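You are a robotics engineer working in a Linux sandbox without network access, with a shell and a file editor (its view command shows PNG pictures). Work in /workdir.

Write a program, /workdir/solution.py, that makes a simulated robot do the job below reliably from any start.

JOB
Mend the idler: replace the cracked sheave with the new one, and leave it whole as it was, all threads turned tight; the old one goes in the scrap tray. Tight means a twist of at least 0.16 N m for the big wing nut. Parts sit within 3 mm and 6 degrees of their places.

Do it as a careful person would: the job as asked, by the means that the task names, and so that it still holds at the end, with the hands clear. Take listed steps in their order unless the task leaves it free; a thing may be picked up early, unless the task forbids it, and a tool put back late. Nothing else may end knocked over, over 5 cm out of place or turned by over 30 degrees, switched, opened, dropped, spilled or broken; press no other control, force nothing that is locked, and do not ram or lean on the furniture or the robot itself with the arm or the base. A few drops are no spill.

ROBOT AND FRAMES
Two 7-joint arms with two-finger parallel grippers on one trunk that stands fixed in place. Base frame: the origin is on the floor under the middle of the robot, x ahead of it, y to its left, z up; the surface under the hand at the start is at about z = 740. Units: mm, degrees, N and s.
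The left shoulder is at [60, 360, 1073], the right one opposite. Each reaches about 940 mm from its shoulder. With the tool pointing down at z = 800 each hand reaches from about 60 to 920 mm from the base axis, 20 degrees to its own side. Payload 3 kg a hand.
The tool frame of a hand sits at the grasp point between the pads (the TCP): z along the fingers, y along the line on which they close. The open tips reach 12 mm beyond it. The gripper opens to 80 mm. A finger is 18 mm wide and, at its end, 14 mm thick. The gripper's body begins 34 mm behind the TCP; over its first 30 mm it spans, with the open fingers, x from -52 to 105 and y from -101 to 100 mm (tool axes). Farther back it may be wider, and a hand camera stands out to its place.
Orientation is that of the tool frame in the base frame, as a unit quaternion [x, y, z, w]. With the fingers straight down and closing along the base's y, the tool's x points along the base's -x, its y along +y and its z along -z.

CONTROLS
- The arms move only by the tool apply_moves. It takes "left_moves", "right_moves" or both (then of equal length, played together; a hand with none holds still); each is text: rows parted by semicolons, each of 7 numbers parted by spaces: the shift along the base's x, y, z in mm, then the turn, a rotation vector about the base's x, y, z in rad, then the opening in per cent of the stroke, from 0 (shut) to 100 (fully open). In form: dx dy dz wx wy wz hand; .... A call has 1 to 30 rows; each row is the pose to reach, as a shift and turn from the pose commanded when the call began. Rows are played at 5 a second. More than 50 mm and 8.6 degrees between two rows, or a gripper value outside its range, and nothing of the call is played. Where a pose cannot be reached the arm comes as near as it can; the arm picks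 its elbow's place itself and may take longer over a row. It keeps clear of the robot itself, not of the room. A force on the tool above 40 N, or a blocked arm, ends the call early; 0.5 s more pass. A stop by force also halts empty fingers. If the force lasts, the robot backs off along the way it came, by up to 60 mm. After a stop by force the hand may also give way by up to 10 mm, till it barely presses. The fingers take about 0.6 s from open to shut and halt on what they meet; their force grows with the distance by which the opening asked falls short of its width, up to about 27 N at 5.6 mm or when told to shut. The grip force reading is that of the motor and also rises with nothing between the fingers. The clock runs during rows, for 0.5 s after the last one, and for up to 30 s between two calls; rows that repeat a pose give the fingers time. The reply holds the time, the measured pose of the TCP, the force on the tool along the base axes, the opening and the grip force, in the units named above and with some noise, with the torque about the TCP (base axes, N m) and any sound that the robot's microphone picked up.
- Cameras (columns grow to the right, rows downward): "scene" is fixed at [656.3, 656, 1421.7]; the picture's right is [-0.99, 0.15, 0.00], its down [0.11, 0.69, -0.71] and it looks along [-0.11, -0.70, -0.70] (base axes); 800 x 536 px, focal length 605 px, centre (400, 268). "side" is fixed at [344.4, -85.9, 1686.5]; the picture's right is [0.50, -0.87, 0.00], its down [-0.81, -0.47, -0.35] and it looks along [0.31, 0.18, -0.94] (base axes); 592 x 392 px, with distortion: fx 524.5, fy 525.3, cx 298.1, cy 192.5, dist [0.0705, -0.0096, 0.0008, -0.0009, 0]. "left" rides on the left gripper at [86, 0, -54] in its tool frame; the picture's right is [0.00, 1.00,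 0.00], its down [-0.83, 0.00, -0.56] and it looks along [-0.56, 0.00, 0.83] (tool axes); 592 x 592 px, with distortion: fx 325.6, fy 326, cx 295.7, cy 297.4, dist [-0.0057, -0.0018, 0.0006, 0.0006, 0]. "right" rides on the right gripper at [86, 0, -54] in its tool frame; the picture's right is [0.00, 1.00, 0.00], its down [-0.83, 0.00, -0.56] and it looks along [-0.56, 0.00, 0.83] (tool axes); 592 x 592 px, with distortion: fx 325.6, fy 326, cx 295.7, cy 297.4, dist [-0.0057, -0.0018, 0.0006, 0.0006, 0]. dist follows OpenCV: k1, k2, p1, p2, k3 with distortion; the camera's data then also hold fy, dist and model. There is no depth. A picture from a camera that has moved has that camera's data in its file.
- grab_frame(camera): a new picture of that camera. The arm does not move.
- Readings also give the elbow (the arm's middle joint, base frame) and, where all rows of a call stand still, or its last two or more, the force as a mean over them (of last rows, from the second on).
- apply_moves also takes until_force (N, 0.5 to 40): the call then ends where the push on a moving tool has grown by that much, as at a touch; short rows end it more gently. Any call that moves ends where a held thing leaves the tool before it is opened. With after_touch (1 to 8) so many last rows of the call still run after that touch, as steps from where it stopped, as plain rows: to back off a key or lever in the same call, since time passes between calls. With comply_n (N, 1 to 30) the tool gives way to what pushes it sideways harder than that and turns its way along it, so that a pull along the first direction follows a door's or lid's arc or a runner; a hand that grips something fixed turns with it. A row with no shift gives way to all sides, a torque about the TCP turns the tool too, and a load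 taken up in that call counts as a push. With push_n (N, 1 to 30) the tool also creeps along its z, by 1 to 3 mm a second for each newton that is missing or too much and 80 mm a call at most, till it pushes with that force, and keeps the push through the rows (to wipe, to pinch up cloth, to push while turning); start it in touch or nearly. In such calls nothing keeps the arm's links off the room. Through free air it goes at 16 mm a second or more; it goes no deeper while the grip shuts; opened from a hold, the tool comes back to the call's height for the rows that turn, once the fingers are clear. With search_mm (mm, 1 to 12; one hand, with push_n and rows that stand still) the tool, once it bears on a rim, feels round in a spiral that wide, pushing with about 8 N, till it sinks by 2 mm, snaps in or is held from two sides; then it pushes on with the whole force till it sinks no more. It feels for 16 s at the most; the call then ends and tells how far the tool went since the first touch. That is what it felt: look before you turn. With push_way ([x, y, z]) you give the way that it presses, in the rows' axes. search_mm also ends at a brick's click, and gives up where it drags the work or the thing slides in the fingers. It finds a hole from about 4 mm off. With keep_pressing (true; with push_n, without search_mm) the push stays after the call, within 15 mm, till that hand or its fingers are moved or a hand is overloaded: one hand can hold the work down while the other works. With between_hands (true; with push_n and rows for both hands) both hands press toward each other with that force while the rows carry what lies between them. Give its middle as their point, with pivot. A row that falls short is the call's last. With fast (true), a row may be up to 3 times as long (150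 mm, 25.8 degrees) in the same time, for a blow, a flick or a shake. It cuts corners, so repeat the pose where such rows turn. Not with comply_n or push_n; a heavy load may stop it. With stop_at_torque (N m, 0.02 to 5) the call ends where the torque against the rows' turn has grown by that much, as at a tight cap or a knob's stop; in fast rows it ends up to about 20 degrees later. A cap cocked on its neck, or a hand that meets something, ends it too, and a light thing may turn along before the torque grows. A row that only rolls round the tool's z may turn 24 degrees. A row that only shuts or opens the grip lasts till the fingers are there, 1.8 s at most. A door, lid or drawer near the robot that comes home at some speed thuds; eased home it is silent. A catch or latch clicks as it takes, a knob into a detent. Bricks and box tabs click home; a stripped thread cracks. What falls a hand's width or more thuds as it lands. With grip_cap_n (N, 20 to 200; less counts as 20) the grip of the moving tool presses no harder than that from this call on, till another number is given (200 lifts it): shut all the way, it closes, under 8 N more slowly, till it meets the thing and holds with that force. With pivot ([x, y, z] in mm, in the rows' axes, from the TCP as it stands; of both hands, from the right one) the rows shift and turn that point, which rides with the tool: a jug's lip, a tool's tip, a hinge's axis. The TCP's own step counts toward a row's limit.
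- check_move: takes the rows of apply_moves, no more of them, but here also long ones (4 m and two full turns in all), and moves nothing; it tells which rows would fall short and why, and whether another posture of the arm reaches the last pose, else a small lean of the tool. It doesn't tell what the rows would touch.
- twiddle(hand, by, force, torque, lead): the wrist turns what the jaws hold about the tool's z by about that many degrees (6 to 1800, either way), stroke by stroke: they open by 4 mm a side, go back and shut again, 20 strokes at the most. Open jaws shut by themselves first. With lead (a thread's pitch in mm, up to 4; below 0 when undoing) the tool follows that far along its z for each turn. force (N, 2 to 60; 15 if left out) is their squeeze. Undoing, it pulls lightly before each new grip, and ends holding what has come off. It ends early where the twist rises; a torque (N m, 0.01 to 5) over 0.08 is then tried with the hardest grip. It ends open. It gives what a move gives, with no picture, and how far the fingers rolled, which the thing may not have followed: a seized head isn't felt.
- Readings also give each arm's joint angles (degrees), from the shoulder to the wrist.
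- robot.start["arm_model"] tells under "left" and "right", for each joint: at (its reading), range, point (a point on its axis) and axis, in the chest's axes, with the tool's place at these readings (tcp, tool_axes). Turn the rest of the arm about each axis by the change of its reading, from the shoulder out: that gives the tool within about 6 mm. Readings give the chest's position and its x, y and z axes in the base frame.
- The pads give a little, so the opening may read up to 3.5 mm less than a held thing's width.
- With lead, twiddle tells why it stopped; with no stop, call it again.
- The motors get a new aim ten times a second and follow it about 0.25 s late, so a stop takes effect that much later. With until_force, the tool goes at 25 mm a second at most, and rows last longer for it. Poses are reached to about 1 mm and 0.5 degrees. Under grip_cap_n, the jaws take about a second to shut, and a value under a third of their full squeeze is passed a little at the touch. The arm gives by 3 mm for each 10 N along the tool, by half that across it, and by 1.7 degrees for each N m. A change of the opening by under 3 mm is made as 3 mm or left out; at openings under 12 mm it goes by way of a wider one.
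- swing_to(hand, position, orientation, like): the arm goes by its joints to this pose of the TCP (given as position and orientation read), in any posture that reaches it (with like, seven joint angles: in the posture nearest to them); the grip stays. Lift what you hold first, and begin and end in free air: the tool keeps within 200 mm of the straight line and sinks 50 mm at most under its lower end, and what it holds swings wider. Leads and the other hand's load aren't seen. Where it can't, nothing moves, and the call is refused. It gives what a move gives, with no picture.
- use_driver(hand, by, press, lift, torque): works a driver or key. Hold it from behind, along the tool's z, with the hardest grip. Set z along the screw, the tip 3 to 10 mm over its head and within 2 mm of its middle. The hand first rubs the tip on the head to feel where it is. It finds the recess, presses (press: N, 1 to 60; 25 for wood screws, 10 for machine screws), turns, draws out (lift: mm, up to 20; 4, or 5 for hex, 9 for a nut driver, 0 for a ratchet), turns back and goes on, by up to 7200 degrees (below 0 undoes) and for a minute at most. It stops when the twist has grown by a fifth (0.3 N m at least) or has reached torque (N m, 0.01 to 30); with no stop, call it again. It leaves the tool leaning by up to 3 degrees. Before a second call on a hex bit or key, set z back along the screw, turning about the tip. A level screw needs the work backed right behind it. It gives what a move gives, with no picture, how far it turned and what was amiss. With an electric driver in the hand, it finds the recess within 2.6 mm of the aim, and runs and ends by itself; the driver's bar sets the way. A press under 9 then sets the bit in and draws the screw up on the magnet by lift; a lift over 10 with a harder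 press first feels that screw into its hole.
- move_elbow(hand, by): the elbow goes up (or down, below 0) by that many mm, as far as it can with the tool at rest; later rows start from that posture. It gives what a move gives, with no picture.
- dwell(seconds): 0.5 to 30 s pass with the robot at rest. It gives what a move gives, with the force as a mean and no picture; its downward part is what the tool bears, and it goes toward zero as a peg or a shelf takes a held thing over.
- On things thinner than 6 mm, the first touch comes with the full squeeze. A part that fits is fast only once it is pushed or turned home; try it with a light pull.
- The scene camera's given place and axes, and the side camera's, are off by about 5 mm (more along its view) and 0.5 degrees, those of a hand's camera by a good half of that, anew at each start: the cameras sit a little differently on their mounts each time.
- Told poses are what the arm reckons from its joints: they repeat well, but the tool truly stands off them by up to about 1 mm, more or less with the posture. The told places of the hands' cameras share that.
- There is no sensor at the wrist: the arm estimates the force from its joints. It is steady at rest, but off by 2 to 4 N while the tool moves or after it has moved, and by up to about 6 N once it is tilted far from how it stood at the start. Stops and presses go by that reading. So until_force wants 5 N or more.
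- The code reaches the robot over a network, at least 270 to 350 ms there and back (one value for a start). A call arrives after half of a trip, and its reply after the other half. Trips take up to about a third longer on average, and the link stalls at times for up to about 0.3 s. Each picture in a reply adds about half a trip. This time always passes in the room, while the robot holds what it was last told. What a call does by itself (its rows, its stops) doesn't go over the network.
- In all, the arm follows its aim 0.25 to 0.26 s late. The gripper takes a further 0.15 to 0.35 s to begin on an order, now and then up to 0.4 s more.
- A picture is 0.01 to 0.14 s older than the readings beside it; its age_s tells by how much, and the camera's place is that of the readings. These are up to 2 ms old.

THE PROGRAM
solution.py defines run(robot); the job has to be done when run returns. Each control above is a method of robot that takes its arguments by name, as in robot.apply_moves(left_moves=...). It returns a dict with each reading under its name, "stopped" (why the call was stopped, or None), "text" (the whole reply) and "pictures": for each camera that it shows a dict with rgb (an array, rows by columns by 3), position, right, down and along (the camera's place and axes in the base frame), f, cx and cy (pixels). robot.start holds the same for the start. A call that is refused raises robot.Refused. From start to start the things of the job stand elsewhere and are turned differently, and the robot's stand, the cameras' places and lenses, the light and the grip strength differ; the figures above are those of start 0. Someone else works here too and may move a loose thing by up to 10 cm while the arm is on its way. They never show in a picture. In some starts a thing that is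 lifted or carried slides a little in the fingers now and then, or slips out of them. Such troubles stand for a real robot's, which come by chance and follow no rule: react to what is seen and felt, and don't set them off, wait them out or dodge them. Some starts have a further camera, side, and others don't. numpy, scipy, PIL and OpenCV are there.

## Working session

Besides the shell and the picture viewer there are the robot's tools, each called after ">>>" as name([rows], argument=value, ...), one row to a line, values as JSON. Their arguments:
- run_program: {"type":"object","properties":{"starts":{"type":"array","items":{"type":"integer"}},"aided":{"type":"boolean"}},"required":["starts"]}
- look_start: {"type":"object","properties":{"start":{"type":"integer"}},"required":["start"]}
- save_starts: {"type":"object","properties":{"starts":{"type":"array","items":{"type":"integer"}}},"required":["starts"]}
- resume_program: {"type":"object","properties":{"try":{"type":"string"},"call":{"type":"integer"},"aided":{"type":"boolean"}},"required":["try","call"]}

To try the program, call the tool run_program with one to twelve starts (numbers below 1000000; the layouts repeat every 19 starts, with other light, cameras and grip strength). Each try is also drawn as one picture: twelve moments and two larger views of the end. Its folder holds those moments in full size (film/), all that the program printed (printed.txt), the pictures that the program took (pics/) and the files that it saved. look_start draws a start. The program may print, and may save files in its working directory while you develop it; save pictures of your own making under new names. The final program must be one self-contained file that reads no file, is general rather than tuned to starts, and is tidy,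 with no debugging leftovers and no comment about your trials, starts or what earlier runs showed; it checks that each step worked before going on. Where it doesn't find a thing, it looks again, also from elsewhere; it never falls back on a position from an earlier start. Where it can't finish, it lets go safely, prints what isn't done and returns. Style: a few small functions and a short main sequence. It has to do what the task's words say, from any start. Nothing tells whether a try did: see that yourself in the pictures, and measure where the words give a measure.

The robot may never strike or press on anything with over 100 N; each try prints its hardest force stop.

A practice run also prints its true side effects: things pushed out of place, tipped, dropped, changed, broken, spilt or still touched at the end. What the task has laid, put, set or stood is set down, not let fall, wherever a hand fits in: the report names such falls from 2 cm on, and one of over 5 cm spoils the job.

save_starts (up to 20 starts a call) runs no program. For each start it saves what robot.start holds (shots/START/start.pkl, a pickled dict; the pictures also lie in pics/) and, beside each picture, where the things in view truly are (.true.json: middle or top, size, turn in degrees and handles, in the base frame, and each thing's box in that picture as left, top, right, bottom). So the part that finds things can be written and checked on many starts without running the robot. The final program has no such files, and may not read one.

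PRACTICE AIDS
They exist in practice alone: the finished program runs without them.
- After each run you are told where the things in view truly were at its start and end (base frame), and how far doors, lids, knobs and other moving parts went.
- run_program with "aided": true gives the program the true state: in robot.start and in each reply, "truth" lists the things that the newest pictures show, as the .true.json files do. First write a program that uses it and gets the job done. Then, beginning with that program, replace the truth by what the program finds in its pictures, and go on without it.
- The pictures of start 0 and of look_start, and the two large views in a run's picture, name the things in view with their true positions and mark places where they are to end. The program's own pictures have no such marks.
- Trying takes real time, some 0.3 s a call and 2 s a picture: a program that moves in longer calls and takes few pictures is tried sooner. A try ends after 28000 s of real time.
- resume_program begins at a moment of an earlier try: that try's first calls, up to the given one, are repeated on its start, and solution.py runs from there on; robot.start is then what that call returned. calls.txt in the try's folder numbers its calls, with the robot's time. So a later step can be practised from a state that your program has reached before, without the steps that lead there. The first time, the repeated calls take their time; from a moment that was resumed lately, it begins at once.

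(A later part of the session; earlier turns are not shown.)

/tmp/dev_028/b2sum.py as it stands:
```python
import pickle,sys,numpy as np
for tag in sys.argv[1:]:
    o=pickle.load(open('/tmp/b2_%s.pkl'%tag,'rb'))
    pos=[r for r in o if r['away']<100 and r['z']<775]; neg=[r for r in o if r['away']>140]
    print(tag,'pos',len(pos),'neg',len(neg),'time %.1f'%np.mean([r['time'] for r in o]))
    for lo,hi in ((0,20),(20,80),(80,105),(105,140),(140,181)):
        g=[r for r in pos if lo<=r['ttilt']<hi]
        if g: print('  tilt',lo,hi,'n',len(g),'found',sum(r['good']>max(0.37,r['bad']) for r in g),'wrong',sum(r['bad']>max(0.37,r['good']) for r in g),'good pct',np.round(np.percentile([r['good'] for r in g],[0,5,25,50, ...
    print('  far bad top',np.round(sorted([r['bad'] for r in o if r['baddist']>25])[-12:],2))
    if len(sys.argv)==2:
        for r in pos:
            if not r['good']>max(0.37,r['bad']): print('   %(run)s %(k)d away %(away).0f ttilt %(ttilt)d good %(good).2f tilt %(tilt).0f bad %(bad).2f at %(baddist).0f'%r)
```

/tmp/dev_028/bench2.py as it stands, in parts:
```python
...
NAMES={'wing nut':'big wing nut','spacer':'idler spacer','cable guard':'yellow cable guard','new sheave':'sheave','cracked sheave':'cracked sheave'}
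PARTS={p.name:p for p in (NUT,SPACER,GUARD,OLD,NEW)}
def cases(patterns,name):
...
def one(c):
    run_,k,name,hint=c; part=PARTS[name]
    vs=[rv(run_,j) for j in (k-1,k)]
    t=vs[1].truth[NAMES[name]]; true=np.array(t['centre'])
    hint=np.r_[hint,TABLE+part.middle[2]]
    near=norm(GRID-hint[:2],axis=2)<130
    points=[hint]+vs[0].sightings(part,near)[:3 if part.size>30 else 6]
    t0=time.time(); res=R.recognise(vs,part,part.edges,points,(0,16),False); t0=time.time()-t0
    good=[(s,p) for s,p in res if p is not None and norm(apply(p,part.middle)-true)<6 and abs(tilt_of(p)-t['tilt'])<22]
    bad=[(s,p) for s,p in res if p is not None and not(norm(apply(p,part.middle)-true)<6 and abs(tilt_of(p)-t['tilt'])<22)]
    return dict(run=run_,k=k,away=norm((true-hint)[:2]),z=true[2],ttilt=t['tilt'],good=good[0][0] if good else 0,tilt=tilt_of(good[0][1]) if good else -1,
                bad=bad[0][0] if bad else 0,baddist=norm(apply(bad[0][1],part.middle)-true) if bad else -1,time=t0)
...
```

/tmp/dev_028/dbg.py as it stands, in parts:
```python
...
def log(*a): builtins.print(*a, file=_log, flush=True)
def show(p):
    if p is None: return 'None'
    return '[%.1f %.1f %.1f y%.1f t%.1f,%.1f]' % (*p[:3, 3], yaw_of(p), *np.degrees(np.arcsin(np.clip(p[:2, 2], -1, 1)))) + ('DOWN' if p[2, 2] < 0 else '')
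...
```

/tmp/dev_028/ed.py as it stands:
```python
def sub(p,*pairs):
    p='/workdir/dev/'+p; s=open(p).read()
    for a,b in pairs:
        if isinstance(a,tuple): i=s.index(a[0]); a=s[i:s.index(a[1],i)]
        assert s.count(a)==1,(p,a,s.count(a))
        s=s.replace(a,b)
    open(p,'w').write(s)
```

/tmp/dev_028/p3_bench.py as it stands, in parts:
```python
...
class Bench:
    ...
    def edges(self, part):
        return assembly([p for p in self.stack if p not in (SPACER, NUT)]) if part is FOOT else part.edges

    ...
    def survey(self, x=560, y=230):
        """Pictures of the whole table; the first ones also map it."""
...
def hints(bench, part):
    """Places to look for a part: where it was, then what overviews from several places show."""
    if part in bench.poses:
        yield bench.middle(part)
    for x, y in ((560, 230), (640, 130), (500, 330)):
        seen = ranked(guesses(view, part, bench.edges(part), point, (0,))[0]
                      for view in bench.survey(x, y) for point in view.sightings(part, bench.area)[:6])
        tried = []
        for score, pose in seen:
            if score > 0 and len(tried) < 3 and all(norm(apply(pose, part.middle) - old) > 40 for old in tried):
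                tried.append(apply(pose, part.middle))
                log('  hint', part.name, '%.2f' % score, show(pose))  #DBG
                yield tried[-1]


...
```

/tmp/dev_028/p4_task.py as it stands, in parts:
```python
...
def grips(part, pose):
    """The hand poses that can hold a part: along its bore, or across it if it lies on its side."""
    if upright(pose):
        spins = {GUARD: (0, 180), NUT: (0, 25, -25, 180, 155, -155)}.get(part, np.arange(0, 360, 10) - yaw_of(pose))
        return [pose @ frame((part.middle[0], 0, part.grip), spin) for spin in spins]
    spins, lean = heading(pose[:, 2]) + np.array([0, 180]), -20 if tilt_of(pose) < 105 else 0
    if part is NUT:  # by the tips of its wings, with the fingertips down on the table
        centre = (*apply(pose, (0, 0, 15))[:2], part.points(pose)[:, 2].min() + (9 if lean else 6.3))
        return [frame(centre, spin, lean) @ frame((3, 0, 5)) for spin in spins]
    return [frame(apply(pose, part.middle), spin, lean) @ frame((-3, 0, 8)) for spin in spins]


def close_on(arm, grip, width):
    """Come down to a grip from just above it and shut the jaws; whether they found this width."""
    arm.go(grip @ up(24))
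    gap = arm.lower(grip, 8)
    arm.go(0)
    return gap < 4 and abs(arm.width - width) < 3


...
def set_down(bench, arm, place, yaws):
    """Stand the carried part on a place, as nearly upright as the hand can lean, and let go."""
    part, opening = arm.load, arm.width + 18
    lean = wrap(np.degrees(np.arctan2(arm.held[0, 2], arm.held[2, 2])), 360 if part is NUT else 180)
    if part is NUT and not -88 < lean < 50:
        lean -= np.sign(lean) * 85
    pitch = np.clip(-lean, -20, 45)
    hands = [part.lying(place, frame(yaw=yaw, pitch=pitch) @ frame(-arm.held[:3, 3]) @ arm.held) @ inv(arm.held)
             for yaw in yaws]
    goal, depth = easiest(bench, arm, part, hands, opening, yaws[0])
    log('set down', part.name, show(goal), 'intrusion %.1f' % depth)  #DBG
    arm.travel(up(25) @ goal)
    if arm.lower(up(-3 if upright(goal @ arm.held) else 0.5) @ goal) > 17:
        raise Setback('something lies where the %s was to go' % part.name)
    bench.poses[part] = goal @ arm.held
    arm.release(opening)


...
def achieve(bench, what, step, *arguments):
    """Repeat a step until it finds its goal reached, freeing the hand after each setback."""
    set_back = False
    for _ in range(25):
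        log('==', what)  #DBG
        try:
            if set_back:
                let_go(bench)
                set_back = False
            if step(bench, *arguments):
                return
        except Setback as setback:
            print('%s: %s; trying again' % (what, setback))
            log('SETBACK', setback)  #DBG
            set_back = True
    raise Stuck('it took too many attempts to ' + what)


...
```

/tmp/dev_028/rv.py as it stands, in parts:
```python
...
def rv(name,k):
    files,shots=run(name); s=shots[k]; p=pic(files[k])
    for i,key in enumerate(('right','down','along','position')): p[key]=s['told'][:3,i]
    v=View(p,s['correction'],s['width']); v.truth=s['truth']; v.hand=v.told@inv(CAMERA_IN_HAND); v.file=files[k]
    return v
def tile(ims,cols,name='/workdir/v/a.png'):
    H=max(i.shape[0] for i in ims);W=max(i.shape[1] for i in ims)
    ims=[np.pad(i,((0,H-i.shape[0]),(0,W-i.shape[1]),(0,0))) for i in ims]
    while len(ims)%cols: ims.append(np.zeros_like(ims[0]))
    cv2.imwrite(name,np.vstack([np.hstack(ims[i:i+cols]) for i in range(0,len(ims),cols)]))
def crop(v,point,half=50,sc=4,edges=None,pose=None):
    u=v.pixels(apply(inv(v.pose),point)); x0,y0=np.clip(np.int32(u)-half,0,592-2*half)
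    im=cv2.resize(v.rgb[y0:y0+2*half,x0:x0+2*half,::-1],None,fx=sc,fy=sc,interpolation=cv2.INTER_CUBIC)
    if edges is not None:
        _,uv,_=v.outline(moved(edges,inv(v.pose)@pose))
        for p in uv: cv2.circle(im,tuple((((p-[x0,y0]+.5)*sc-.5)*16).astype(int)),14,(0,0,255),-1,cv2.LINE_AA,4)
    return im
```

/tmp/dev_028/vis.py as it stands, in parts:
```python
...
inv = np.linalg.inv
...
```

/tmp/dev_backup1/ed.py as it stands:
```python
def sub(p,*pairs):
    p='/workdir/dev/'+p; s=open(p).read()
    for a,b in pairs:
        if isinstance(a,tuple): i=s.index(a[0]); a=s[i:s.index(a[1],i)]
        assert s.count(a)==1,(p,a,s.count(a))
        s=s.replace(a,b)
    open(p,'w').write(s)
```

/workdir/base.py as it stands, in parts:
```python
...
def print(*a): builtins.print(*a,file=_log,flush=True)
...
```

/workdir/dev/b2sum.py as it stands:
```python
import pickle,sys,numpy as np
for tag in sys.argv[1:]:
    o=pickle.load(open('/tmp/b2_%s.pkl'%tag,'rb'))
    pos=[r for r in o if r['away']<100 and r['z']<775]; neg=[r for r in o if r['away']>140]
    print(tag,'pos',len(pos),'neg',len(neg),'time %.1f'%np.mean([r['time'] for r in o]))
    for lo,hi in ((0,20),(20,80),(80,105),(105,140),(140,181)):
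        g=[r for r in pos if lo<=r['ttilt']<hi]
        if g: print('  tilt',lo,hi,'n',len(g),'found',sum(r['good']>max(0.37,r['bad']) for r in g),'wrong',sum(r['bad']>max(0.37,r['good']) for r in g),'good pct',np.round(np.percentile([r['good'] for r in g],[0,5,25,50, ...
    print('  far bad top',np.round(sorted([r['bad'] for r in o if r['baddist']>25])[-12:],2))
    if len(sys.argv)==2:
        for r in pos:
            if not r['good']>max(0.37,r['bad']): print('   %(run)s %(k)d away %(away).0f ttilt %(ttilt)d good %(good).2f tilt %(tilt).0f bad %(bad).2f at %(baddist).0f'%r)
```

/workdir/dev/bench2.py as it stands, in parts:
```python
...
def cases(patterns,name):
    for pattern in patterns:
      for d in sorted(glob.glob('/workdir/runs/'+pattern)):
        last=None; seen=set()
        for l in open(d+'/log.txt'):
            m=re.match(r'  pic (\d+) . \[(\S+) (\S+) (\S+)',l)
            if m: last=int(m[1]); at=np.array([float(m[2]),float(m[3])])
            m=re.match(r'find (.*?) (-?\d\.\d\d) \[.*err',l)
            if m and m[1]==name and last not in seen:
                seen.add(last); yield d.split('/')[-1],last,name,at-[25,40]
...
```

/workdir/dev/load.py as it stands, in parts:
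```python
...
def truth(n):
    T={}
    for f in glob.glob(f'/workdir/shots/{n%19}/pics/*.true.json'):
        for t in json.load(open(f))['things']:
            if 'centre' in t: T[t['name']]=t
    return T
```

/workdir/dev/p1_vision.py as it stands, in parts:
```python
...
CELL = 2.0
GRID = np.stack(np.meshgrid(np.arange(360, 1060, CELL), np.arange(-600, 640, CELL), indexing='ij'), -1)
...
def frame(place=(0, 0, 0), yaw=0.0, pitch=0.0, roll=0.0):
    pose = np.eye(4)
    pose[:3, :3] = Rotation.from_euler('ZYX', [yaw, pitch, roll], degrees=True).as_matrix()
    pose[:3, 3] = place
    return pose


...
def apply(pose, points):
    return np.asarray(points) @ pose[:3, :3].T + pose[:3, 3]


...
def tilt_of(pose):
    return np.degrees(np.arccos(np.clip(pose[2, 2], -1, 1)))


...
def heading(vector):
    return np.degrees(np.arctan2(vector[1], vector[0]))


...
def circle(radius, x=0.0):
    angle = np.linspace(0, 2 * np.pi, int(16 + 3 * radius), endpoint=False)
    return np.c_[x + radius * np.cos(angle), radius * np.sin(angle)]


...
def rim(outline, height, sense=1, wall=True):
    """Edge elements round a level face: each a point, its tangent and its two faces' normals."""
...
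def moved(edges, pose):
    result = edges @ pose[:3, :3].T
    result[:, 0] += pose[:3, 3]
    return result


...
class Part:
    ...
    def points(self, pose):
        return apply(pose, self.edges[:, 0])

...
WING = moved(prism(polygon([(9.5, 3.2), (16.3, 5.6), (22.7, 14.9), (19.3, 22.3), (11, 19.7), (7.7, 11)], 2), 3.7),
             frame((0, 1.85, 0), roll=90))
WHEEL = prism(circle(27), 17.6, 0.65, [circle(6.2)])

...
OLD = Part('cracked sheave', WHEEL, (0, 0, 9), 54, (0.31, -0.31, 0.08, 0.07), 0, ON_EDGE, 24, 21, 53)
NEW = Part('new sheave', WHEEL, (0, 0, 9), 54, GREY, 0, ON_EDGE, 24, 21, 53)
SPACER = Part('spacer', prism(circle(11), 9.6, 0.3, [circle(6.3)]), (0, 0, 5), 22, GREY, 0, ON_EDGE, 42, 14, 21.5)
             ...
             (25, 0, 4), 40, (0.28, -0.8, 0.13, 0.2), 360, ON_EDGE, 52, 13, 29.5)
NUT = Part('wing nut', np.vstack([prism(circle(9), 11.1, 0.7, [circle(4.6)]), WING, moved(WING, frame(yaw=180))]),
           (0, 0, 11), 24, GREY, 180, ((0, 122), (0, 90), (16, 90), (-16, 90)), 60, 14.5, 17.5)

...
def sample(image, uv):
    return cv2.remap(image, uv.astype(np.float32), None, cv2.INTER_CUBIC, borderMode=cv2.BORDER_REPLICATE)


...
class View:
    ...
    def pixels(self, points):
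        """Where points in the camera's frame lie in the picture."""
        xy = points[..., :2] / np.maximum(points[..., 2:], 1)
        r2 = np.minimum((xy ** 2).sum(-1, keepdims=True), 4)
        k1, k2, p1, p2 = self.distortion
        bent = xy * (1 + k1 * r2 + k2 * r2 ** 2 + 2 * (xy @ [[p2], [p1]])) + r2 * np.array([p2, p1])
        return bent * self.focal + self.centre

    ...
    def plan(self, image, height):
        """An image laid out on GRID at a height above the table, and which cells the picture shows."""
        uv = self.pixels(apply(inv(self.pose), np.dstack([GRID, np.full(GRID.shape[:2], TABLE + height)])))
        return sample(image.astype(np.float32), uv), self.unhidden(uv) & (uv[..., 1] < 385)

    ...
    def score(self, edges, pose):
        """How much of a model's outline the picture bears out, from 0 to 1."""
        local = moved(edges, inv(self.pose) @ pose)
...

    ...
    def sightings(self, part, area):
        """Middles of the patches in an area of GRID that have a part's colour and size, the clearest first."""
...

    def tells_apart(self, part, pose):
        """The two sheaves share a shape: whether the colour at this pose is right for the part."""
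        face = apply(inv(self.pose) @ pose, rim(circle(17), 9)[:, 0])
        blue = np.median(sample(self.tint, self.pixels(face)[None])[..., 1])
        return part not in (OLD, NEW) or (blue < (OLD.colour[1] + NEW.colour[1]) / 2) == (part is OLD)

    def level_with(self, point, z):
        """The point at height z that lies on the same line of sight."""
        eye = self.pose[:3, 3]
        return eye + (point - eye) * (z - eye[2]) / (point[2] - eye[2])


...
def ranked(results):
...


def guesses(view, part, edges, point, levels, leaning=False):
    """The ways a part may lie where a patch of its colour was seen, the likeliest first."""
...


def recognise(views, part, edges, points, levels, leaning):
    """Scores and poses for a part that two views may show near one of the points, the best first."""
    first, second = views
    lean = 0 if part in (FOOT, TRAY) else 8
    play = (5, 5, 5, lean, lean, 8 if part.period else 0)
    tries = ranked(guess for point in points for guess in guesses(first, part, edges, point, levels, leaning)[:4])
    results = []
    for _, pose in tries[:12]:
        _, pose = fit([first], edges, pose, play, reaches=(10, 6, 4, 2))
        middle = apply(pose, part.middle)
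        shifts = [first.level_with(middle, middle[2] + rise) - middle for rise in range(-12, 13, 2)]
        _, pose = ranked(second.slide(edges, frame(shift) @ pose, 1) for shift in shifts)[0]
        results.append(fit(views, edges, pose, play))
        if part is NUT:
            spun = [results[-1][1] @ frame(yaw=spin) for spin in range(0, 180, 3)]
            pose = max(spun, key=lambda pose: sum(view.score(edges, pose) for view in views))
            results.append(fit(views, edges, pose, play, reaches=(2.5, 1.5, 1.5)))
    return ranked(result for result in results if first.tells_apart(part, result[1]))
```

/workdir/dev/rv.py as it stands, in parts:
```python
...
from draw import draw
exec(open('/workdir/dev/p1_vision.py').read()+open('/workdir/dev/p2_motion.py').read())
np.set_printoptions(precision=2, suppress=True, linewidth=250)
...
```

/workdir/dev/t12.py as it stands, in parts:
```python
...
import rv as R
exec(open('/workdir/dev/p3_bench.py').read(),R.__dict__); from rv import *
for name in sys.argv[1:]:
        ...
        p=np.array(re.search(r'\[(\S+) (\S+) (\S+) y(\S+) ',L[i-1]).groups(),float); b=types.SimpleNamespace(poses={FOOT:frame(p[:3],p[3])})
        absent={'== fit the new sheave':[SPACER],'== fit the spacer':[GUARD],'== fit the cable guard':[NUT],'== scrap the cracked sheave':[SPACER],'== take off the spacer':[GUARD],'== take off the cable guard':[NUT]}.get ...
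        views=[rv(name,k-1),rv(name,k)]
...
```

```bash
cd /workdir && export PYTHONPATH=$PYTHONPATH:/workdir/dev && cat > /tmp/a.py <<'E'
from bench2 import *
o=pickle.load(open('/tmp/b2_v1.pkl','rb'))
cs={(c[0],c[1]):c for c in cases(['021_start2','026*','028*'],'wing nut')}
ims=[]
sel=sorted([r for r in o if r['baddist']>25],key=lambda r:-r['bad'])[:14]+[r for r in o if r['ttilt']==180 and r['away']<100]
for r in sel:
    run_,k,name,hint=cs[r['run'],r['k']]; part=NUT
    vs=[rv(run_,j) for j in (k-1,k)]; true=np.array(vs[1].truth['big wing nut']['centre'])
    hint=np.r_[hint,751]; near=norm(GRID-hint[:2],axis=2)<130
    res=R.recognise(vs,part,part.edges,[hint]+vs[0].sightings(part,near)[:6],(0,16),False)
    s,p=[(s,p) for s,p in res if abs(s-r['bad'])<1e-6][0]
    print(run_,k,'%.2f'%s,show(p),'tilt %.0f'%tilt_of(p),'low %.1f'%(part.points(p)[:,2].min()-740),[round(float(v.score(part.edges,p)),2) for v in vs])
    ims.append(crop(vs[0],apply(p,part.middle),45,4,part.edges,p))
tile(ims,5)
E
python3 /tmp/a.py
```

```text
021_start2 141 0.43 [666.06 -38.39 750.65 y169.1 t-4.2,4.4] tilt 6 low 10.4 [0.41, 0.46]
026_start4 47 0.41 [653.20 136.23 756.80 y68.2 t-55.8,3.8]DOWN tilt 124 low 0.4 [0.46, 0.36]
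026_start4 57 0.40 [651.25 137.31 759.04 y84.4 t-56.7,4.8]DOWN tilt 123 low 5.5 [0.43, 0.37]
026_start4 26 0.40 [651.20 138.77 756.50 y-53.8 t-57.2,0.1]DOWN tilt 123 low -2.7 [0.39, 0.41]
026_start4 135 0.39 [637.59 -99.65 757.31 y58.0 t-54.8,9.7]DOWN tilt 123 low 0.6 [0.41, 0.37]
028_start20 57 0.38 [726.49 -73.05 758.33 y19.1 t-65.4,2.4]DOWN tilt 114 low -4.7 [0.34, 0.42]
026_start4 69 0.38 [653.43 171.48 758.36 y66.1 t-54.7,3.4]DOWN tilt 125 low 1.2 [0.41, 0.36]
026_start15 41 0.38 [433.50 165.14 753.35 y0.8 t-84.5,0.1] tilt 84 low -7.6 [0.35, 0.41]
026_start4 124 0.38 [639.01 -63.06 747.25 y37.7 t-54.8,8.7]DOWN tilt 124 low -13.4 [0.36, 0.39]
028_start20 23 0.37 [682.93 108.98 749.42 y-97.2 t-45.8,20.2]DOWN tilt 127 low -8.3 [0.41, 0.33]
026_start4 81 0.37 [643.88 -58.00 740.90 y43.7 t-54.8,9.7]DOWN tilt 123 low -18.3 [0.37, 0.36]
021_start2 292 0.37 [872.21 183.08 766.86 y80.5 t-48.7,15.9]DOWN tilt 127 low 10.5 [0.4, 0.34]
026_start15 35 0.36 [653.03 157.18 760.54 y-112.3 t-34.3,26.5]DOWN tilt 134 low 1.3 [0.28, 0.45]
026_start4 93 0.36 [636.02 -76.80 747.46 y72.9 t-55.3,8.1]DOWN tilt 123 low -7.3 [0.37, 0.36]
021_start2 249 0.45 [542.07 21.35 749.60 y21.3 t0.5,-4.1] tilt 4 low 9.6 [0.59, 0.32]
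```

View /workdir/v/a.png

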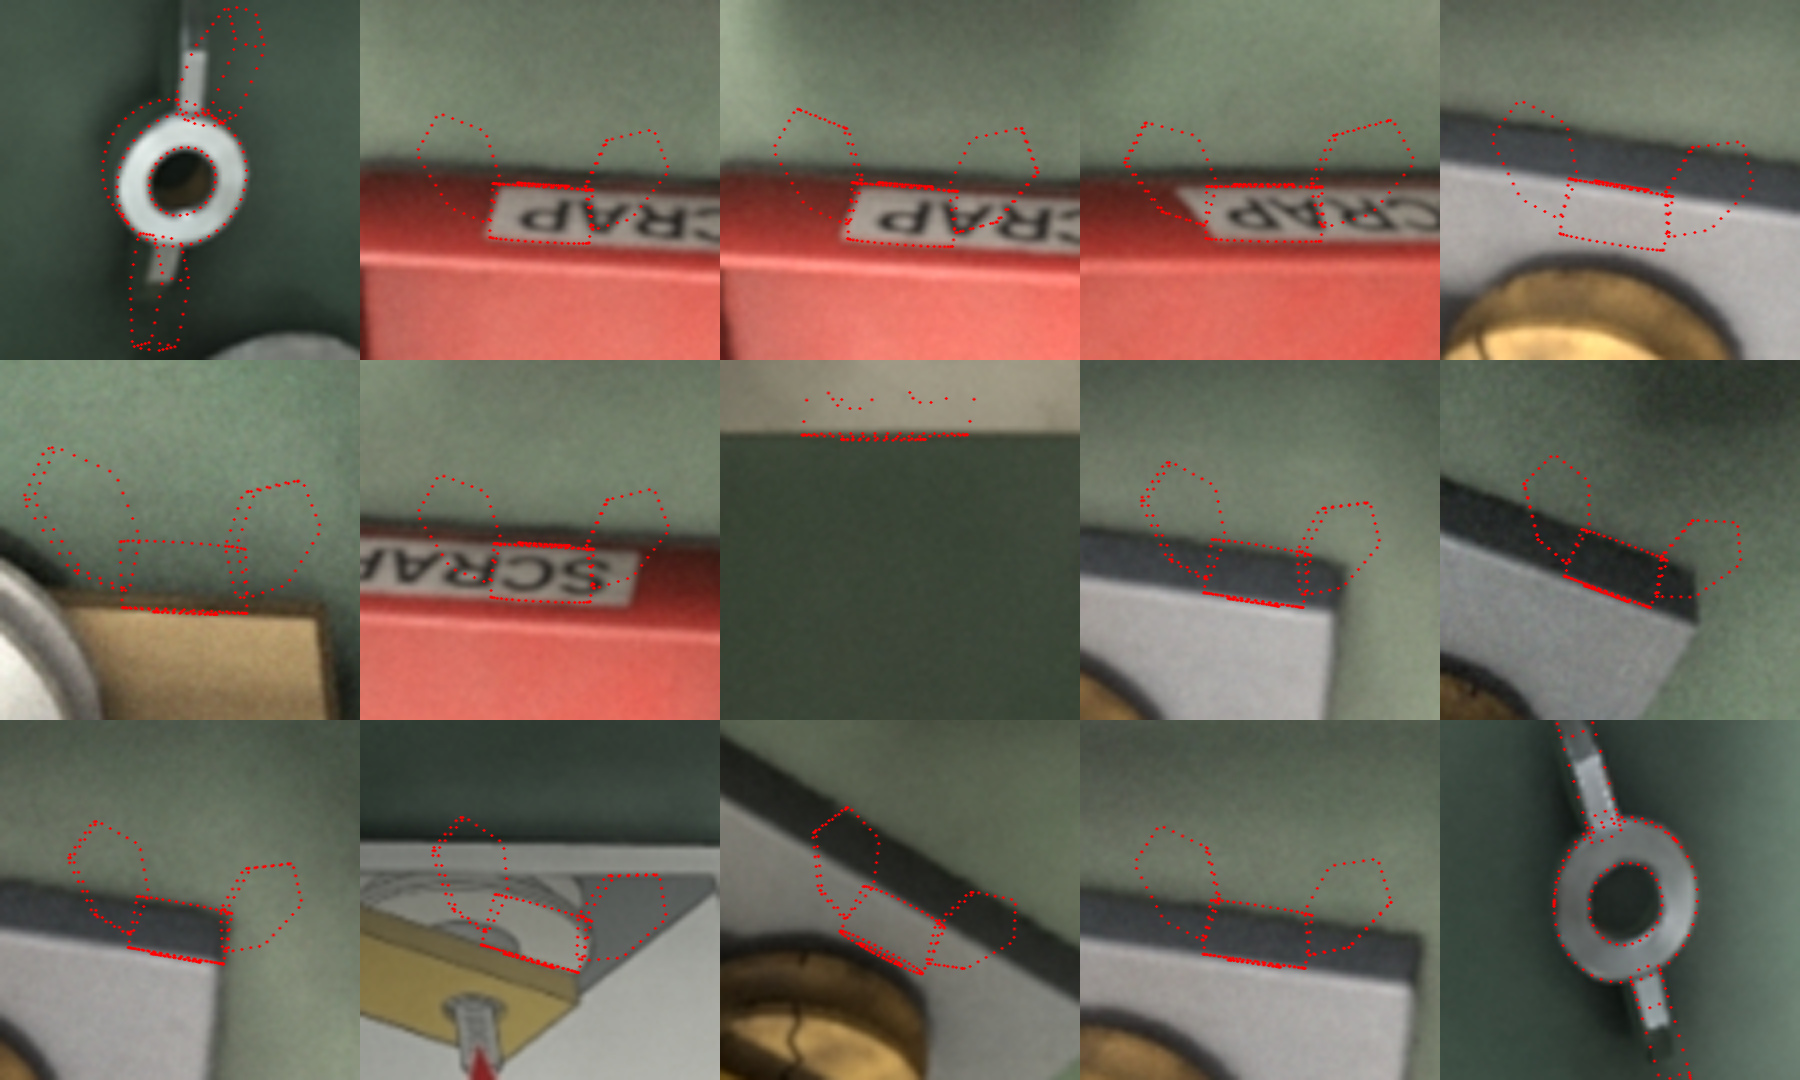

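```bash
cd /workdir && export PYTHONPATH=$PYTHONPATH:/workdir/dev && python3 - <<'E'
from ed import sub
sub('p1_vision.py',("((0, 122), (0, 90), (16, 90), (-16, 90))","((0, 90), (16, 90), (-16, 90), (0, 122), (0, 180))"))
sub('bench2.py',("    return dict(run=run_,k=k,","    return dict(res=[(s,p,[[v.score(w,p) for v in vs] for w in (WING,moved(WING,frame(yaw=180)))]) for s,p in res if p is not None and s>0.28] if part is NUT else res,true=true,run=run_,k=k,"))
E
(time python3 dev/bench2.py v2 'wing nut' '018*' '021*' '026*' '028*') > /tmp/v2.out 2>&1 &
sleep 575; cat /tmp/v2.out
```

```text
497
```

```bash
cd /workdir && export PYTHONPATH=$PYTHONPATH:/workdir/dev && cat > /tmp/c.py <<'E'
from rv import *
import re
ims=[]
for d in sorted(glob.glob('/workdir/runs/023*')+glob.glob('/workdir/runs/027*')):
    name=d.split('/')[-1]; stage=None; last=None; got=None
    for l in open(d+'/log.txt'):
        if l.startswith('== '): stage=l[3:].strip()
        m=re.match(r'  pic (\d+)',l)
        if m: last=int(m[1])
        m=re.match(r'idler \S+ \[(\S+) (\S+)',l)
        if m and stage=='fit the new sheave' and not got: got=(last,float(m[1]),float(m[2]))
    v=rv(name,got[0]); im=crop(v,np.array([got[1],got[2],775]),50,3); cv2.putText(im,name,(4,16),0,.55,(255,255,255),1); ims.append(im)
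tile(ims,6)
E
python3 /tmp/c.py; grep -l -i thrust runs/*/*.txt shots/*/pics/*.json 2>/dev/null | head; cat /tmp/v2.out
```

```text
497
```

View /workdir/v/a.png

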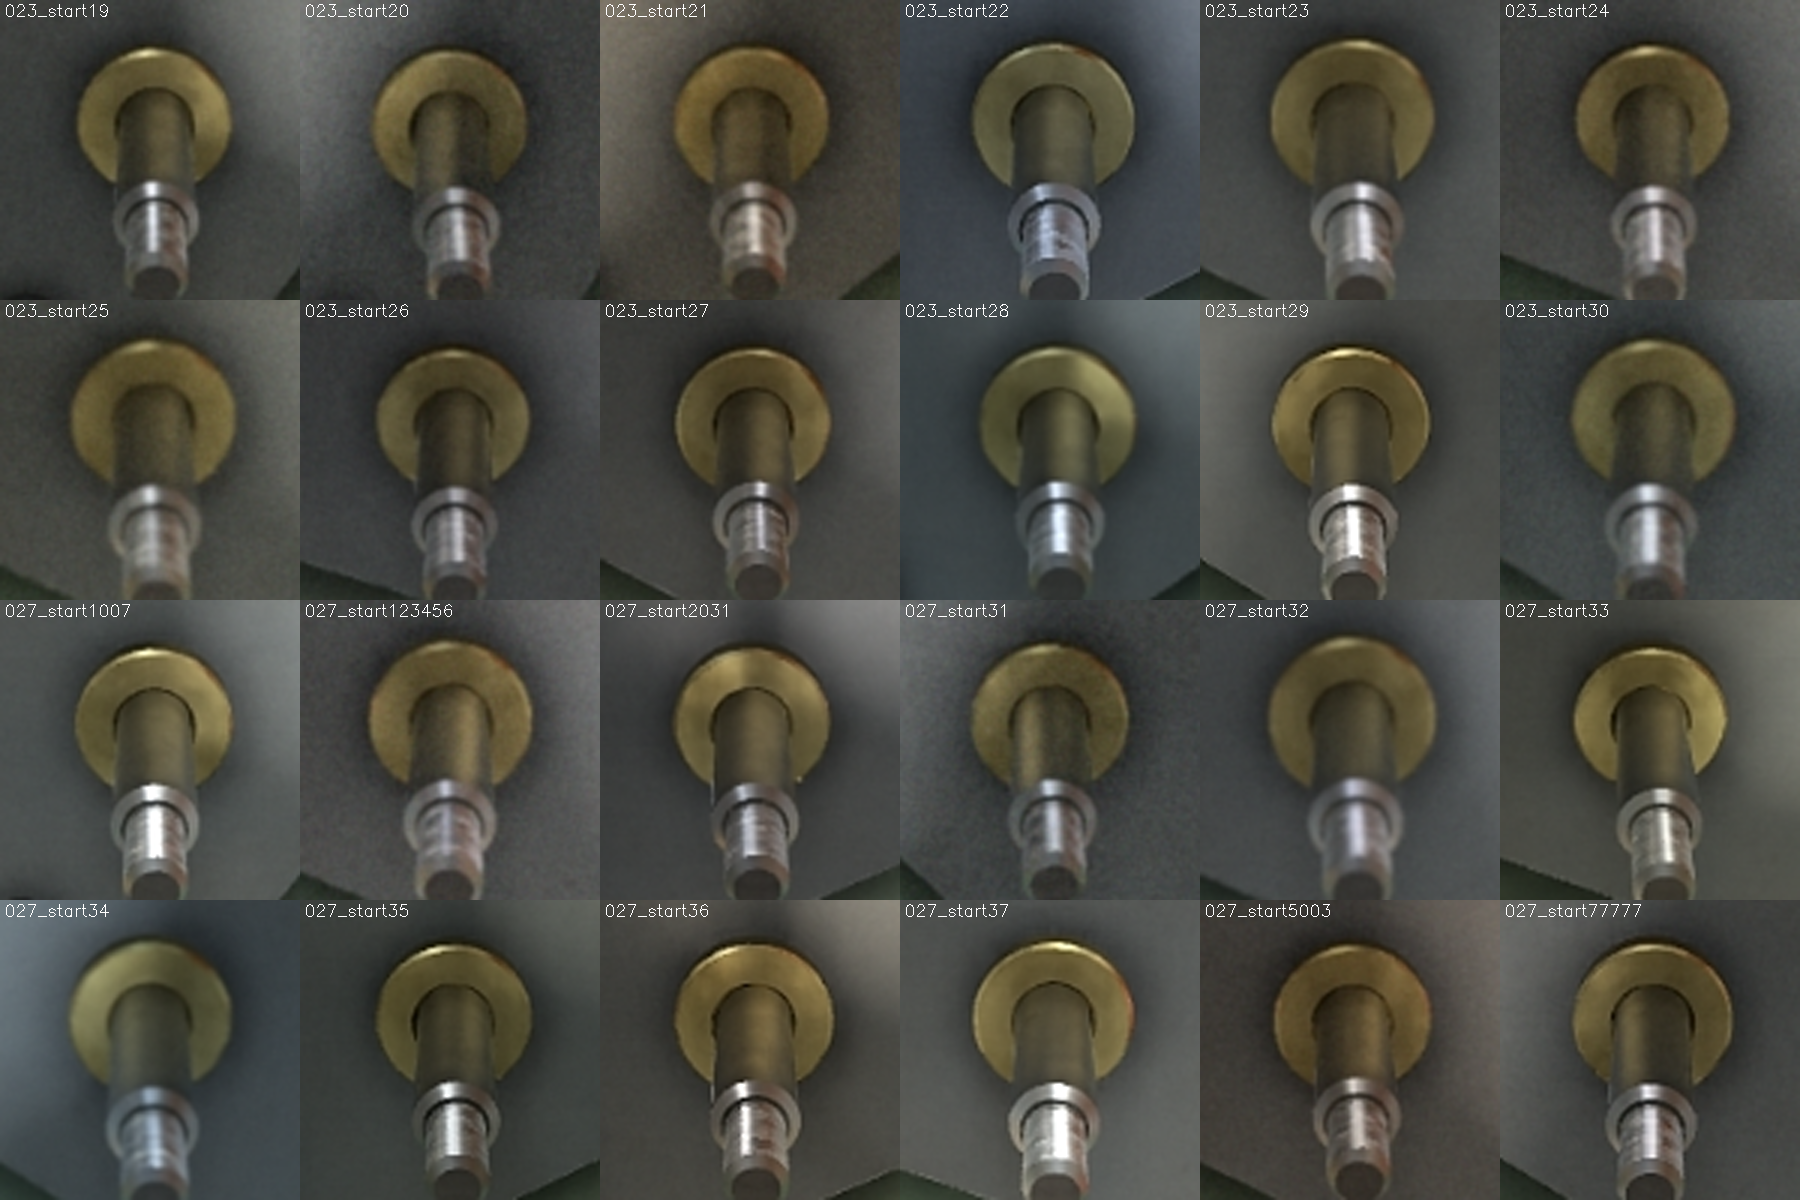

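```bash
cd /workdir && export PYTHONPATH=$PYTHONPATH:/workdir/dev && while ! grep -q real /tmp/v2.out; do sleep 5; done; python3 dev/b2sum.py v2; cat > /tmp/a.py <<'E'
from rv import *
o=pickle.load(open('/tmp/b2_v2.pkl','rb'))
T=[];F=[]
for r in o:
    for i,(s,p,w) in enumerate(r['res']):
        d=norm(apply(p,NUT.middle)-r['true']); w=np.array(w)
        if d<6 and i==0: T.append((s,w.mean(1).min(),w.mean(),tilt_of(p),r['ttilt']))
        if d>25 and s>0.33: F.append((s,w.mean(1).min(),w.mean(),tilt_of(p),r['run'],r['k']))
T=np.array(T)
for lo,hi in ((0,45),(45,105),(105,150),(150,181)):
    g=T[(T[:,3]>=lo)&(T[:,3]<hi)]
    if len(g): print(lo,hi,len(g),'score',np.percentile(g[:,0],[0,2,10,50]),'min wing',np.percentile(g[:,1],[0,2,10,50]),'mean wing',np.percentile(g[:,2],[0,2,10,50]))
print(len(F))
for f in sorted(F,key=lambda f:-f[1])[:10]: print(np.array(f[:4]),f[4:])
E
python3 /tmp/a.py
```

```text
v2 pos 425 neg 54 time 2.6
  tilt 0 20 n 93 found 91 wrong 1 good pct [0.   0.51 0.53 0.55 0.6 ] est tilt [ 0.  0.  1.  3. 10.]
  tilt 80 105 n 246 found 241 wrong 2 good pct [0.   0.43 0.47 0.5  0.62] est tilt [ 76.  84.  95. 100. 108.]
  tilt 105 140 n 85 found 84 wrong 0 good pct [0.35 0.4  0.46 0.47 0.57] est tilt [113. 114. 119. 123. 124.]
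  tilt 140 181 n 1 found 1 wrong 0 good pct [0.55 0.55 0.55 0.55 0.55] est tilt [176. 176. 176. 176. 176.]
  far bad top [0.39 0.4  0.4  0.4  0.4  0.4  0.41 0.41 0.41 0.41 0.41 0.53]
   018_start0 20 away 37 ttilt 0 good 0.00 tilt -1 bad 0.44 at 11
   021_start2 116 away 95 ttilt 90 good 0.00 tilt -1 bad 0.41 at 83
   021_start2 141 away 86 ttilt 90 good 0.00 tilt -1 bad 0.53 at 81
   021_start2 288 away 89 ttilt 90 good 0.33 tilt 89 bad 0.24 at 73
   021_start4 120 away 81 ttilt 90 good 0.00 tilt -1 bad 0.35 at 161
   026_start12 32 away 76 ttilt 0 good 0.00 tilt -1 bad 0.34 at 135
   026_start4 52 away 63 ttilt 90 good 0.36 tilt 88 bad 0.33 at 51
   026_start4 93 away 6 ttilt 122 good 0.35 tilt 114 bad 0.36 at 114
0 45 92 score [0.48 0.51 0.51 0.55] min wing [0.14 0.28 0.29 0.36] mean wing [0.29 0.31 0.33 0.38]
45 105 246 score [0.33 0.42 0.44 0.5 ] min wing [0.   0.3  0.49 0.58] mean wing [0.29 0.44 0.55 0.61]
105 150 88 score [0.35 0.38 0.42 0.47] min wing [0.11 0.22 0.35 0.48] mean wing [0.18 0.28 0.42 0.52]
150 181 1 score [0.55 0.55 0.55 0.55] min wing [0.31 0.31 0.31 0.31] mean wing [0.39 0.39 0.39 0.39]
261
[ 0.35  0.39  0.44 89.64] ('028_start9', 53)
[ 0.33  0.3   0.34 90.94] ('026_start7', 42)
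[ 0.34  0.29  0.39 92.31] ('021_start3', 97)
[ 0.34  0.28  0.29 85.22] ('026_start4', 38)
[ 0.33  0.27  0.28 85.3 ] ('026_start4', 38)
[ 0.33  0.27  0.32 83.87] ('026_start4', 109)
[  0.52   0.27   0.32 179.16] ('021_start2', 141)
[  0.53   0.27   0.32 179.15] ('021_start2', 141)
[  0.52   0.27   0.32 179.08] ('021_start2', 141)
[  0.52   0.26   0.32 179.1 ] ('021_start2', 141)
```

```bash
cd /workdir && export PYTHONPATH=$PYTHONPATH:/workdir/dev && cat >> /tmp/a.py <<'E'
print()
G=[f for f in F if f[0]>0.36 and f[4:]!=('021_start2',141)]
print(len(G))
for f in sorted(G,key=lambda f:-f[2])[:12]: print(np.array(f[:4]),f[4:])
print('weak true'); print(T[np.argsort(T[:,2])[:8]])
E
python3 /tmp/a.py | tail -24
```

```text
[  0.52   0.26   0.32 179.1 ] ('021_start2', 141)

92
[  0.41  -0.09   0.19 179.6 ] ('021_start2', 116)
[  0.4   -0.1    0.19 179.88] ('021_start2', 116)
[ 0.41  0.07  0.14 87.82] ('018_start1', 86)
[ 0.37  0.06  0.14 87.47] ('018_start1', 90)
[ 0.4   0.03  0.13 87.71] ('018_start1', 90)
[ 0.41 -0.04  0.12 87.76] ('018_start1', 90)
[  0.37  -0.06   0.11 126.9 ] ('021_start2', 292)
[ 0.39 -0.07  0.09 87.53] ('018_start1', 90)
[ 0.37  0.06  0.07 80.16] ('018_start17', 62)
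[  0.38   0.01   0.06 114.5 ] ('028_start20', 57)
[  0.36   0.04   0.06 114.3 ] ('028_start20', 57)
[ 0.36  0.05  0.05 80.33] ('018_start17', 50)
weak true
[[  0.35   0.11   0.18 122.71 122.  ]
 [  0.35   0.2    0.25 122.57 122.  ]
 [  0.43   0.     0.29  84.34  90.  ]
 [  0.51   0.28   0.29   1.27   0.  ]
 [  0.39   0.23   0.3  123.11 122.  ]
 [  0.52   0.3    0.3    0.19   0.  ]
 [  0.51   0.14   0.31   9.91   0.  ]
 [  0.48   0.28   0.31   2.04   0.  ]]
```

```bash
cd /workdir && export PYTHONPATH=$PYTHONPATH:/workdir/dev && sed -i 's/w=np.array(w)$/w=np.array(w)[:,:1]/' /tmp/a.py && python3 /tmp/a.py | sed -n '1,4p;17,23p;30,40p'
```

```text
0 45 92 score [0.48 0.51 0.51 0.55] min wing [0.18 0.22 0.28 0.34] mean wing [0.24 0.26 0.34 0.39]
45 105 246 score [0.33 0.42 0.44 0.5 ] min wing [0.   0.27 0.47 0.6 ] mean wing [0.31 0.44 0.54 0.64]
105 150 88 score [0.35 0.38 0.42 0.47] min wing [0.17 0.24 0.33 0.48] mean wing [0.2  0.31 0.42 0.51]
150 181 1 score [0.55 0.55 0.55 0.55] min wing [0.28 0.28 0.28 0.28] mean wing [0.46 0.46 0.46 0.46]
92
[  0.41  -0.16   0.24 179.6 ] ('021_start2', 116)
[  0.4   -0.2    0.22 179.88] ('021_start2', 116)
[ 0.37  0.15  0.16 87.47] ('018_start1', 90)
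[ 0.41  0.11  0.15 87.82] ('018_start1', 86)
[ 0.4   0.09  0.13 87.71] ('018_start1', 90)
[  0.37  -0.03   0.12 126.9 ] ('021_start2', 292)
weak true
[[  0.35   0.17   0.2  122.71 122.  ]
 [  0.51   0.21   0.24   1.82   0.  ]
 [  0.54   0.22   0.26   1.28   0.  ]
 [  0.53   0.22   0.26   0.51   0.  ]
 [  0.47   0.26   0.29 122.28 122.  ]
 [  0.48   0.28   0.3    2.04   0.  ]
 [  0.33   0.18   0.31  89.26  90.  ]
 [  0.51   0.29   0.31   1.27   0.  ]]
```

```bash
cd /workdir && export PYTHONPATH=$PYTHONPATH:/workdir/dev && python3 - <<'E'
from ed import sub
sub('p1_vision.py',
("((0, 90), (16, 90), (-16, 90), (0, 122), (0, 180))","((0, 90), (16, 90), (-16, 90), (0, 122))"),
("WHEEL = prism","WINGS = np.vstack([WING, moved(WING, frame(yaw=180))])\nWHEEL = prism"),
("[circle(4.6)]), WING, moved(WING, frame(yaw=180))]),","[circle(4.6)]), WINGS]),"),
(("    def tells_apart(self","    def level_with"),""),
("def recognise(views,",'''def told_apart(views, part, pose):
    """Whether the views show what sets a part off from things like it: the nut's wings, a sheave's colour."""
    if part is NUT:
        return np.mean([view.score(WINGS, pose) for view in views]) > 0.18
    face = apply(inv(views[0].pose) @ pose, rim(circle(17), 9)[:, 0])
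    blue = np.median(sample(views[0].tint, views[0].pixels(face)[None])[..., 1])
    return part not in (OLD, NEW) or (blue < (OLD.colour[1] + NEW.colour[1]) / 2) == (part is OLD)


def recognise(views,'''),
("""        if part is NUT:
            spun = [results[-1][1] @ frame(yaw=spin) for spin in range(0, 180, 3)]
""","""        if part is NUT:  # its barrel fits at any spin and either way up
            spun = [results[-1][1] @ frame((0, 0, z), spin, roll=roll)
                    for z, roll in ((0, 0), (11.1, 180)) for spin in range(0, 180, 3)]
"""),
("if first.tells_apart(part, result[1]))","if told_apart(views, part, result[1]))"),
)
E
grep -n "tells_apart" dev/*.py; (time python3 dev/bench2.py v3 'wing nut' '018*' '021*' '026*' '028*') > /tmp/v3.out 2>&1 &
cat > /tmp/h.py <<'E'
from bench2 import *
def cells_of(points):
    return tuple(np.clip(np.int32((points[..., :2] - GRID[0, 0]) / CELL), 0, np.array(GRID.shape[:2]) - 1).T)
n=0
for d in sorted(glob.glob('/workdir/runs/018*')+glob.glob('/workdir/runs/021*')+glob.glob('/workdir/runs/026*')+glob.glob('/workdir/runs/028*')):
    name=d.split('/')[-1]; high=[]; area=None; done=set()
    for l in open(d+'/log.txt'):
        m=re.match(r'  pic (\d+) . \[(\S+) (\S+) (\S+)',l)
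        if m and float(m[4])>1030: high.append(int(m[1]))
        m=re.match(r'  hint (wing nut|spacer) ',l)
        if m and high[-1] not in done:
            done.add(high[-1]); part=PARTS[m[1]]
            def bare_of(ks):
                b=np.zeros(GRID.shape[:2],bool)
                for k in ks:
                    v=rv(name,k); t,s=v.plan(v.tint,0); b|=(norm(t,axis=2)<0.11)&s
                return b
            if area is None: area=cv2.morphologyEx(np.uint8(~bare_of(high[:2])), cv2.MORPH_OPEN, np.ones((51, 101))) == 0
            vs=[rv(name,k) for k in high[-2:]]; bare=bare_of(high[-2:])
            true=np.array(vs[1].truth[NAMES[m[1]]]['centre'])
            seen=[guesses(v,part,part.edges,p,(0,))[0] for v in vs for p in v.sightings(part,area)[:6]]
            rows=[(s,bare[cells_of(apply(p,part.middle)[:2]+circle(35))].mean(),apply(p,part.middle)) for s,p in seen]
            def rank(key):
                tried=[]
                for s,b,p in sorted(rows,key=key):
                    if all(norm(p-o)>40 for o in tried):
                        tried.append(p)
                        if norm((p-true)[:2])<30: return len(tried)
                return 0
            t=[(round(s,2),round(b,2)) for s,b,p in rows if norm((p-true)[:2])<30]
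            print(name,high[-1],m[1],true,'plain',rank(lambda r:-r[0]),'times',rank(lambda r:-r[0]*r[1]),'plus',rank(lambda r:-r[0]-0.5*r[1]),np.array(t).tolist(),flush=True)
E
python3 /tmp/h.py
```

```text
018_start0 62 wing nut [534. 123. 749.] plain 1 times 1 plus 1 [[0.37, 1.0]]
018_start1 22 wing nut [585. -25. 748.] plain 1 times 1 plus 1 [[0.3, 1.0]]
018_start1 84 wing nut [644. -74. 748.] plain 2 times 1 plus 1 [[0.24, 1.0], [0.23, 1.0]]
018_start1 92 wing nut [644. -74. 748.] plain 3 times 1 plus 1 [[0.25, 1.0], [0.23, 1.0]]
018_start1 100 wing nut [644. -74. 748.] plain 3 times 1 plus 1 [[0.26, 1.0]]
018_start18 22 wing nut [839. -62. 109.] plain 0 times 0 plus 0 []
018_start18 30 wing nut [839. -62. 109.] plain 5 times 5 plus 5 [[0.17, 0.58]]
018_start18 38 wing nut [839. -62. 109.] plain 0 times 0 plus 0 []
021_start2 34 wing nut [ 673. -139.  748.] plain 3 times 1 plus 1 [[0.26, 1.0], [0.22, 1.0]]
021_start2 40 wing nut [ 673. -139.  748.] plain 2 times 1 plus 1 [[0.23, 1.0], [0.27, 1.0]]
021_start2 47 wing nut [ 673. -139.  748.] plain 3 times 1 plus 1 [[0.27, 1.0]]
021_start2 53 wing nut [ 673. -139.  748.] plain 2 times 1 plus 1 [[0.22, 1.0], [0.28, 1.0]]
021_start2 59 wing nut [ 673. -139.  748.] plain 4 times 1 plus 1 [[0.21, 1.0], [0.26, 1.0]]
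021_start2 67 wing nut [ 673. -139.  748.] plain 2 times 1 plus 1 [[0.27, 1.0], [0.27, 1.0]]
021_start2 118 wing nut [603. -90. 749.] plain 0 times 0 plus 0 []
021_start2 124 wing nut [603. -90. 749.] plain 0 times 0 plus 0 []
021_start2 131 wing nut [603. -90. 749.] plain 0 times 0 plus 0 []
021_start2 139 wing nut [603. -90. 749.] plain 0 times 0 plus 0 []
021_start2 179 wing nut [640. -63. 749.] plain 4 times 1 plus 1 [[0.25, 1.0], [0.2, 0.98]]
021_start2 189 wing nut [640. -63. 749.] plain 4 times 1 plus 1 [[0.2, 0.98], [0.25, 1.0]]
021_start2 197 wing nut [640. -63. 749.] plain 5 times 1 plus 1 [[0.2, 0.99], [0.25, 1.0]]
021_start2 205 wing nut [640. -63. 749.] plain 1 times 1 plus 1 [[0.19, 1.0], [0.3, 1.0]]
021_start2 290 wing nut [673.  32. 749.] plain 5 times 1 plus 1 [[0.21, 1.0], [0.24, 1.0]]
026_start15 43 wing nut [566.  38. 749.] plain 2 times 1 plus 1 [[0.27, 1.0]]
026_start7 31 wing nut [ 473. -298.  749.] plain 1 times 1 plus 1 [[0.36, 1.0]]
028_start20 45 wing nut [599. -78. 749.] plain 4 times 1 plus 1 [[0.19, 1.0], [0.23, 1.0]]
028_start20 53 wing nut [599. -78. 749.] plain 1 times 1 plus 1 [[0.33, 1.0], [0.27, 1.0]]
028_start20 61 wing nut [599. -78. 749.] plain 4 times 1 plus 1 [[0.18, 1.0], [0.24, 1.0]]
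028_start20 69 wing nut [599. -78. 749.] plain 2 times 1 plus 1 [[0.31, 1.0], [0.27, 1.0]]
028_start20 77 wing nut [599. -78. 749.] plain 6 times 1 plus 1 [[0.2, 0.98]]
```

```bash
cd /workdir && export PYTHONPATH=$PYTHONPATH:/workdir/dev && python3 - <<'E'
from ed import sub
sub('p3_bench.py',
(("        seen = ranked(guesses(view, part, bench.edges(part), point, (0,))[0]","            if score > 0 and"),
"""        seen = [guesses(view, part, bench.edges(part), point, (0,))[0]
                for view in bench.survey(x, y) for point in view.sightings(part, bench.area)[:6]]
        if part in (NUT, SPACER):  # too small to know by shape from afar, so what lies by itself comes first
            seen = [(score + bench.bare[cells_of(apply(pose, part.middle)[:2] + circle(35))].mean() / 2, pose)
                    for score, pose in seen]
        tried = []
        for score, pose in ranked(seen):
"""))
sub('p4_task.py',
(("    spins, lean = heading(pose[:, 2])","\n\ndef close_on"),
"""    if part is NUT:  # by the tips of its wings, with the fingertips down on the table
        centre = (*apply(pose, (0, 0, 15))[:2], part.points(pose)[:, 2].min() + 8.5)
        return [frame(centre, heading(pose[:, 0]) + spin, -20) @ frame((3, 0, 5)) for spin in (90, -90)]
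    return [frame(apply(pose, part.middle), heading(pose[:, 2]) + spin, -20) @ frame((-3, 0, 8)) for spin in (0, 180)]
"""),
("lean -= np.sign(lean) * 85","lean -= np.sign(lean) * 83"),
("else 0.5) @ goal)","else -1) @ goal)"),
("for _ in range(25):","for _ in range(40):"),
)
E
grep -n "def can_turn_to" -A2 dev/p2_motion.py; cat dev/x5.py; sleep 420; cat /tmp/v3.out
```

```text
119:    def can_turn_to(self, yaw):
120-        return self.yaws[0] <= yaw <= self.yaws[1]
121-

# practice only: tumble a part again and again, and stand it up
def tumble(bench, arm):
    part = arm.load; spot = bench.free_spot(part, [arm], 115, (640, 120 * arm.sign))
    for _ in range(30):
        yaw = arm.sign * _rng.uniform(-100, 75)
        if part is NUT: hand = frame(spot + [0, 0, 75], yaw, _rng.uniform(0, 30), _rng.choice([-1, 1]) * _rng.uniform(30, 38))
        elif part is GUARD: hand = frame(spot + [0, 0, 72], yaw, 0, _rng.choice([-1, 1]) * 42)
        else: hand = frame(spot + [0, 0, 58], arm.sign * _rng.uniform(40, 80), _rng.uniform(58, 68))
        if arm.reaches(hand) and abs(apply(hand, (0, 0, 300))[1]) < 400: break
    arm.travel(at_height(hand, 870)); arm.go(hand); arm.load = None
    log('TUMBLE', part.name, show(hand), show(arm.measured))
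    arm.go(70, hand, at_height(hand, 880)); bench.poses[part] = part.lying(spot, frame())
    arm.travel(frame((*spot[:2], 900)))
def cycle(bench, part):
    locate(bench, part, *([bench.stud] if part in bench.stack else [])); arm = bench.busy
    ok = upright(bench.poses[part]); log('STATE', part.name, 'tilt %.0f' % tilt_of(bench.poses[part]), truth_of(part, bench.poses[part]))
    pick(bench, arm, part)
    if ok: tumble(bench, arm); return True
    park(bench, arm); return False
def run(robot):
    global _rng
    _rng = np.random.default_rng(int(robot.start['pictures']['left']['rgb'].sum()))
    bench = Bench(robot); achieve(bench, 'bearings', get_bearings)
    for arm in bench.arms: achieve(bench, 'cal', calibrate, arm)
    achieve(bench, 'unscrew', unscrew)
    for part, n in PLAN:
        for other in (GUARD, SPACER):
            if part is other: achieve(bench, 'off', take_off, other)
        for k in range(n): achieve(bench, 'cycle', cycle, part)
        def stand(bench):
            locate(bench, part); log('STATE', part.name, 'tilt %.0f' % tilt_of(bench.poses[part]), truth_of(part, bench.poses[part]))
            if upright(bench.poses[part]): return True
            pick(bench, bench.busy, part); park(bench, bench.busy)
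        achieve(bench, 'stand', stand)
PLAN = [(NUT, 5), (GUARD, 3), (SPACER, 3), (NEW, 3)]
497
```

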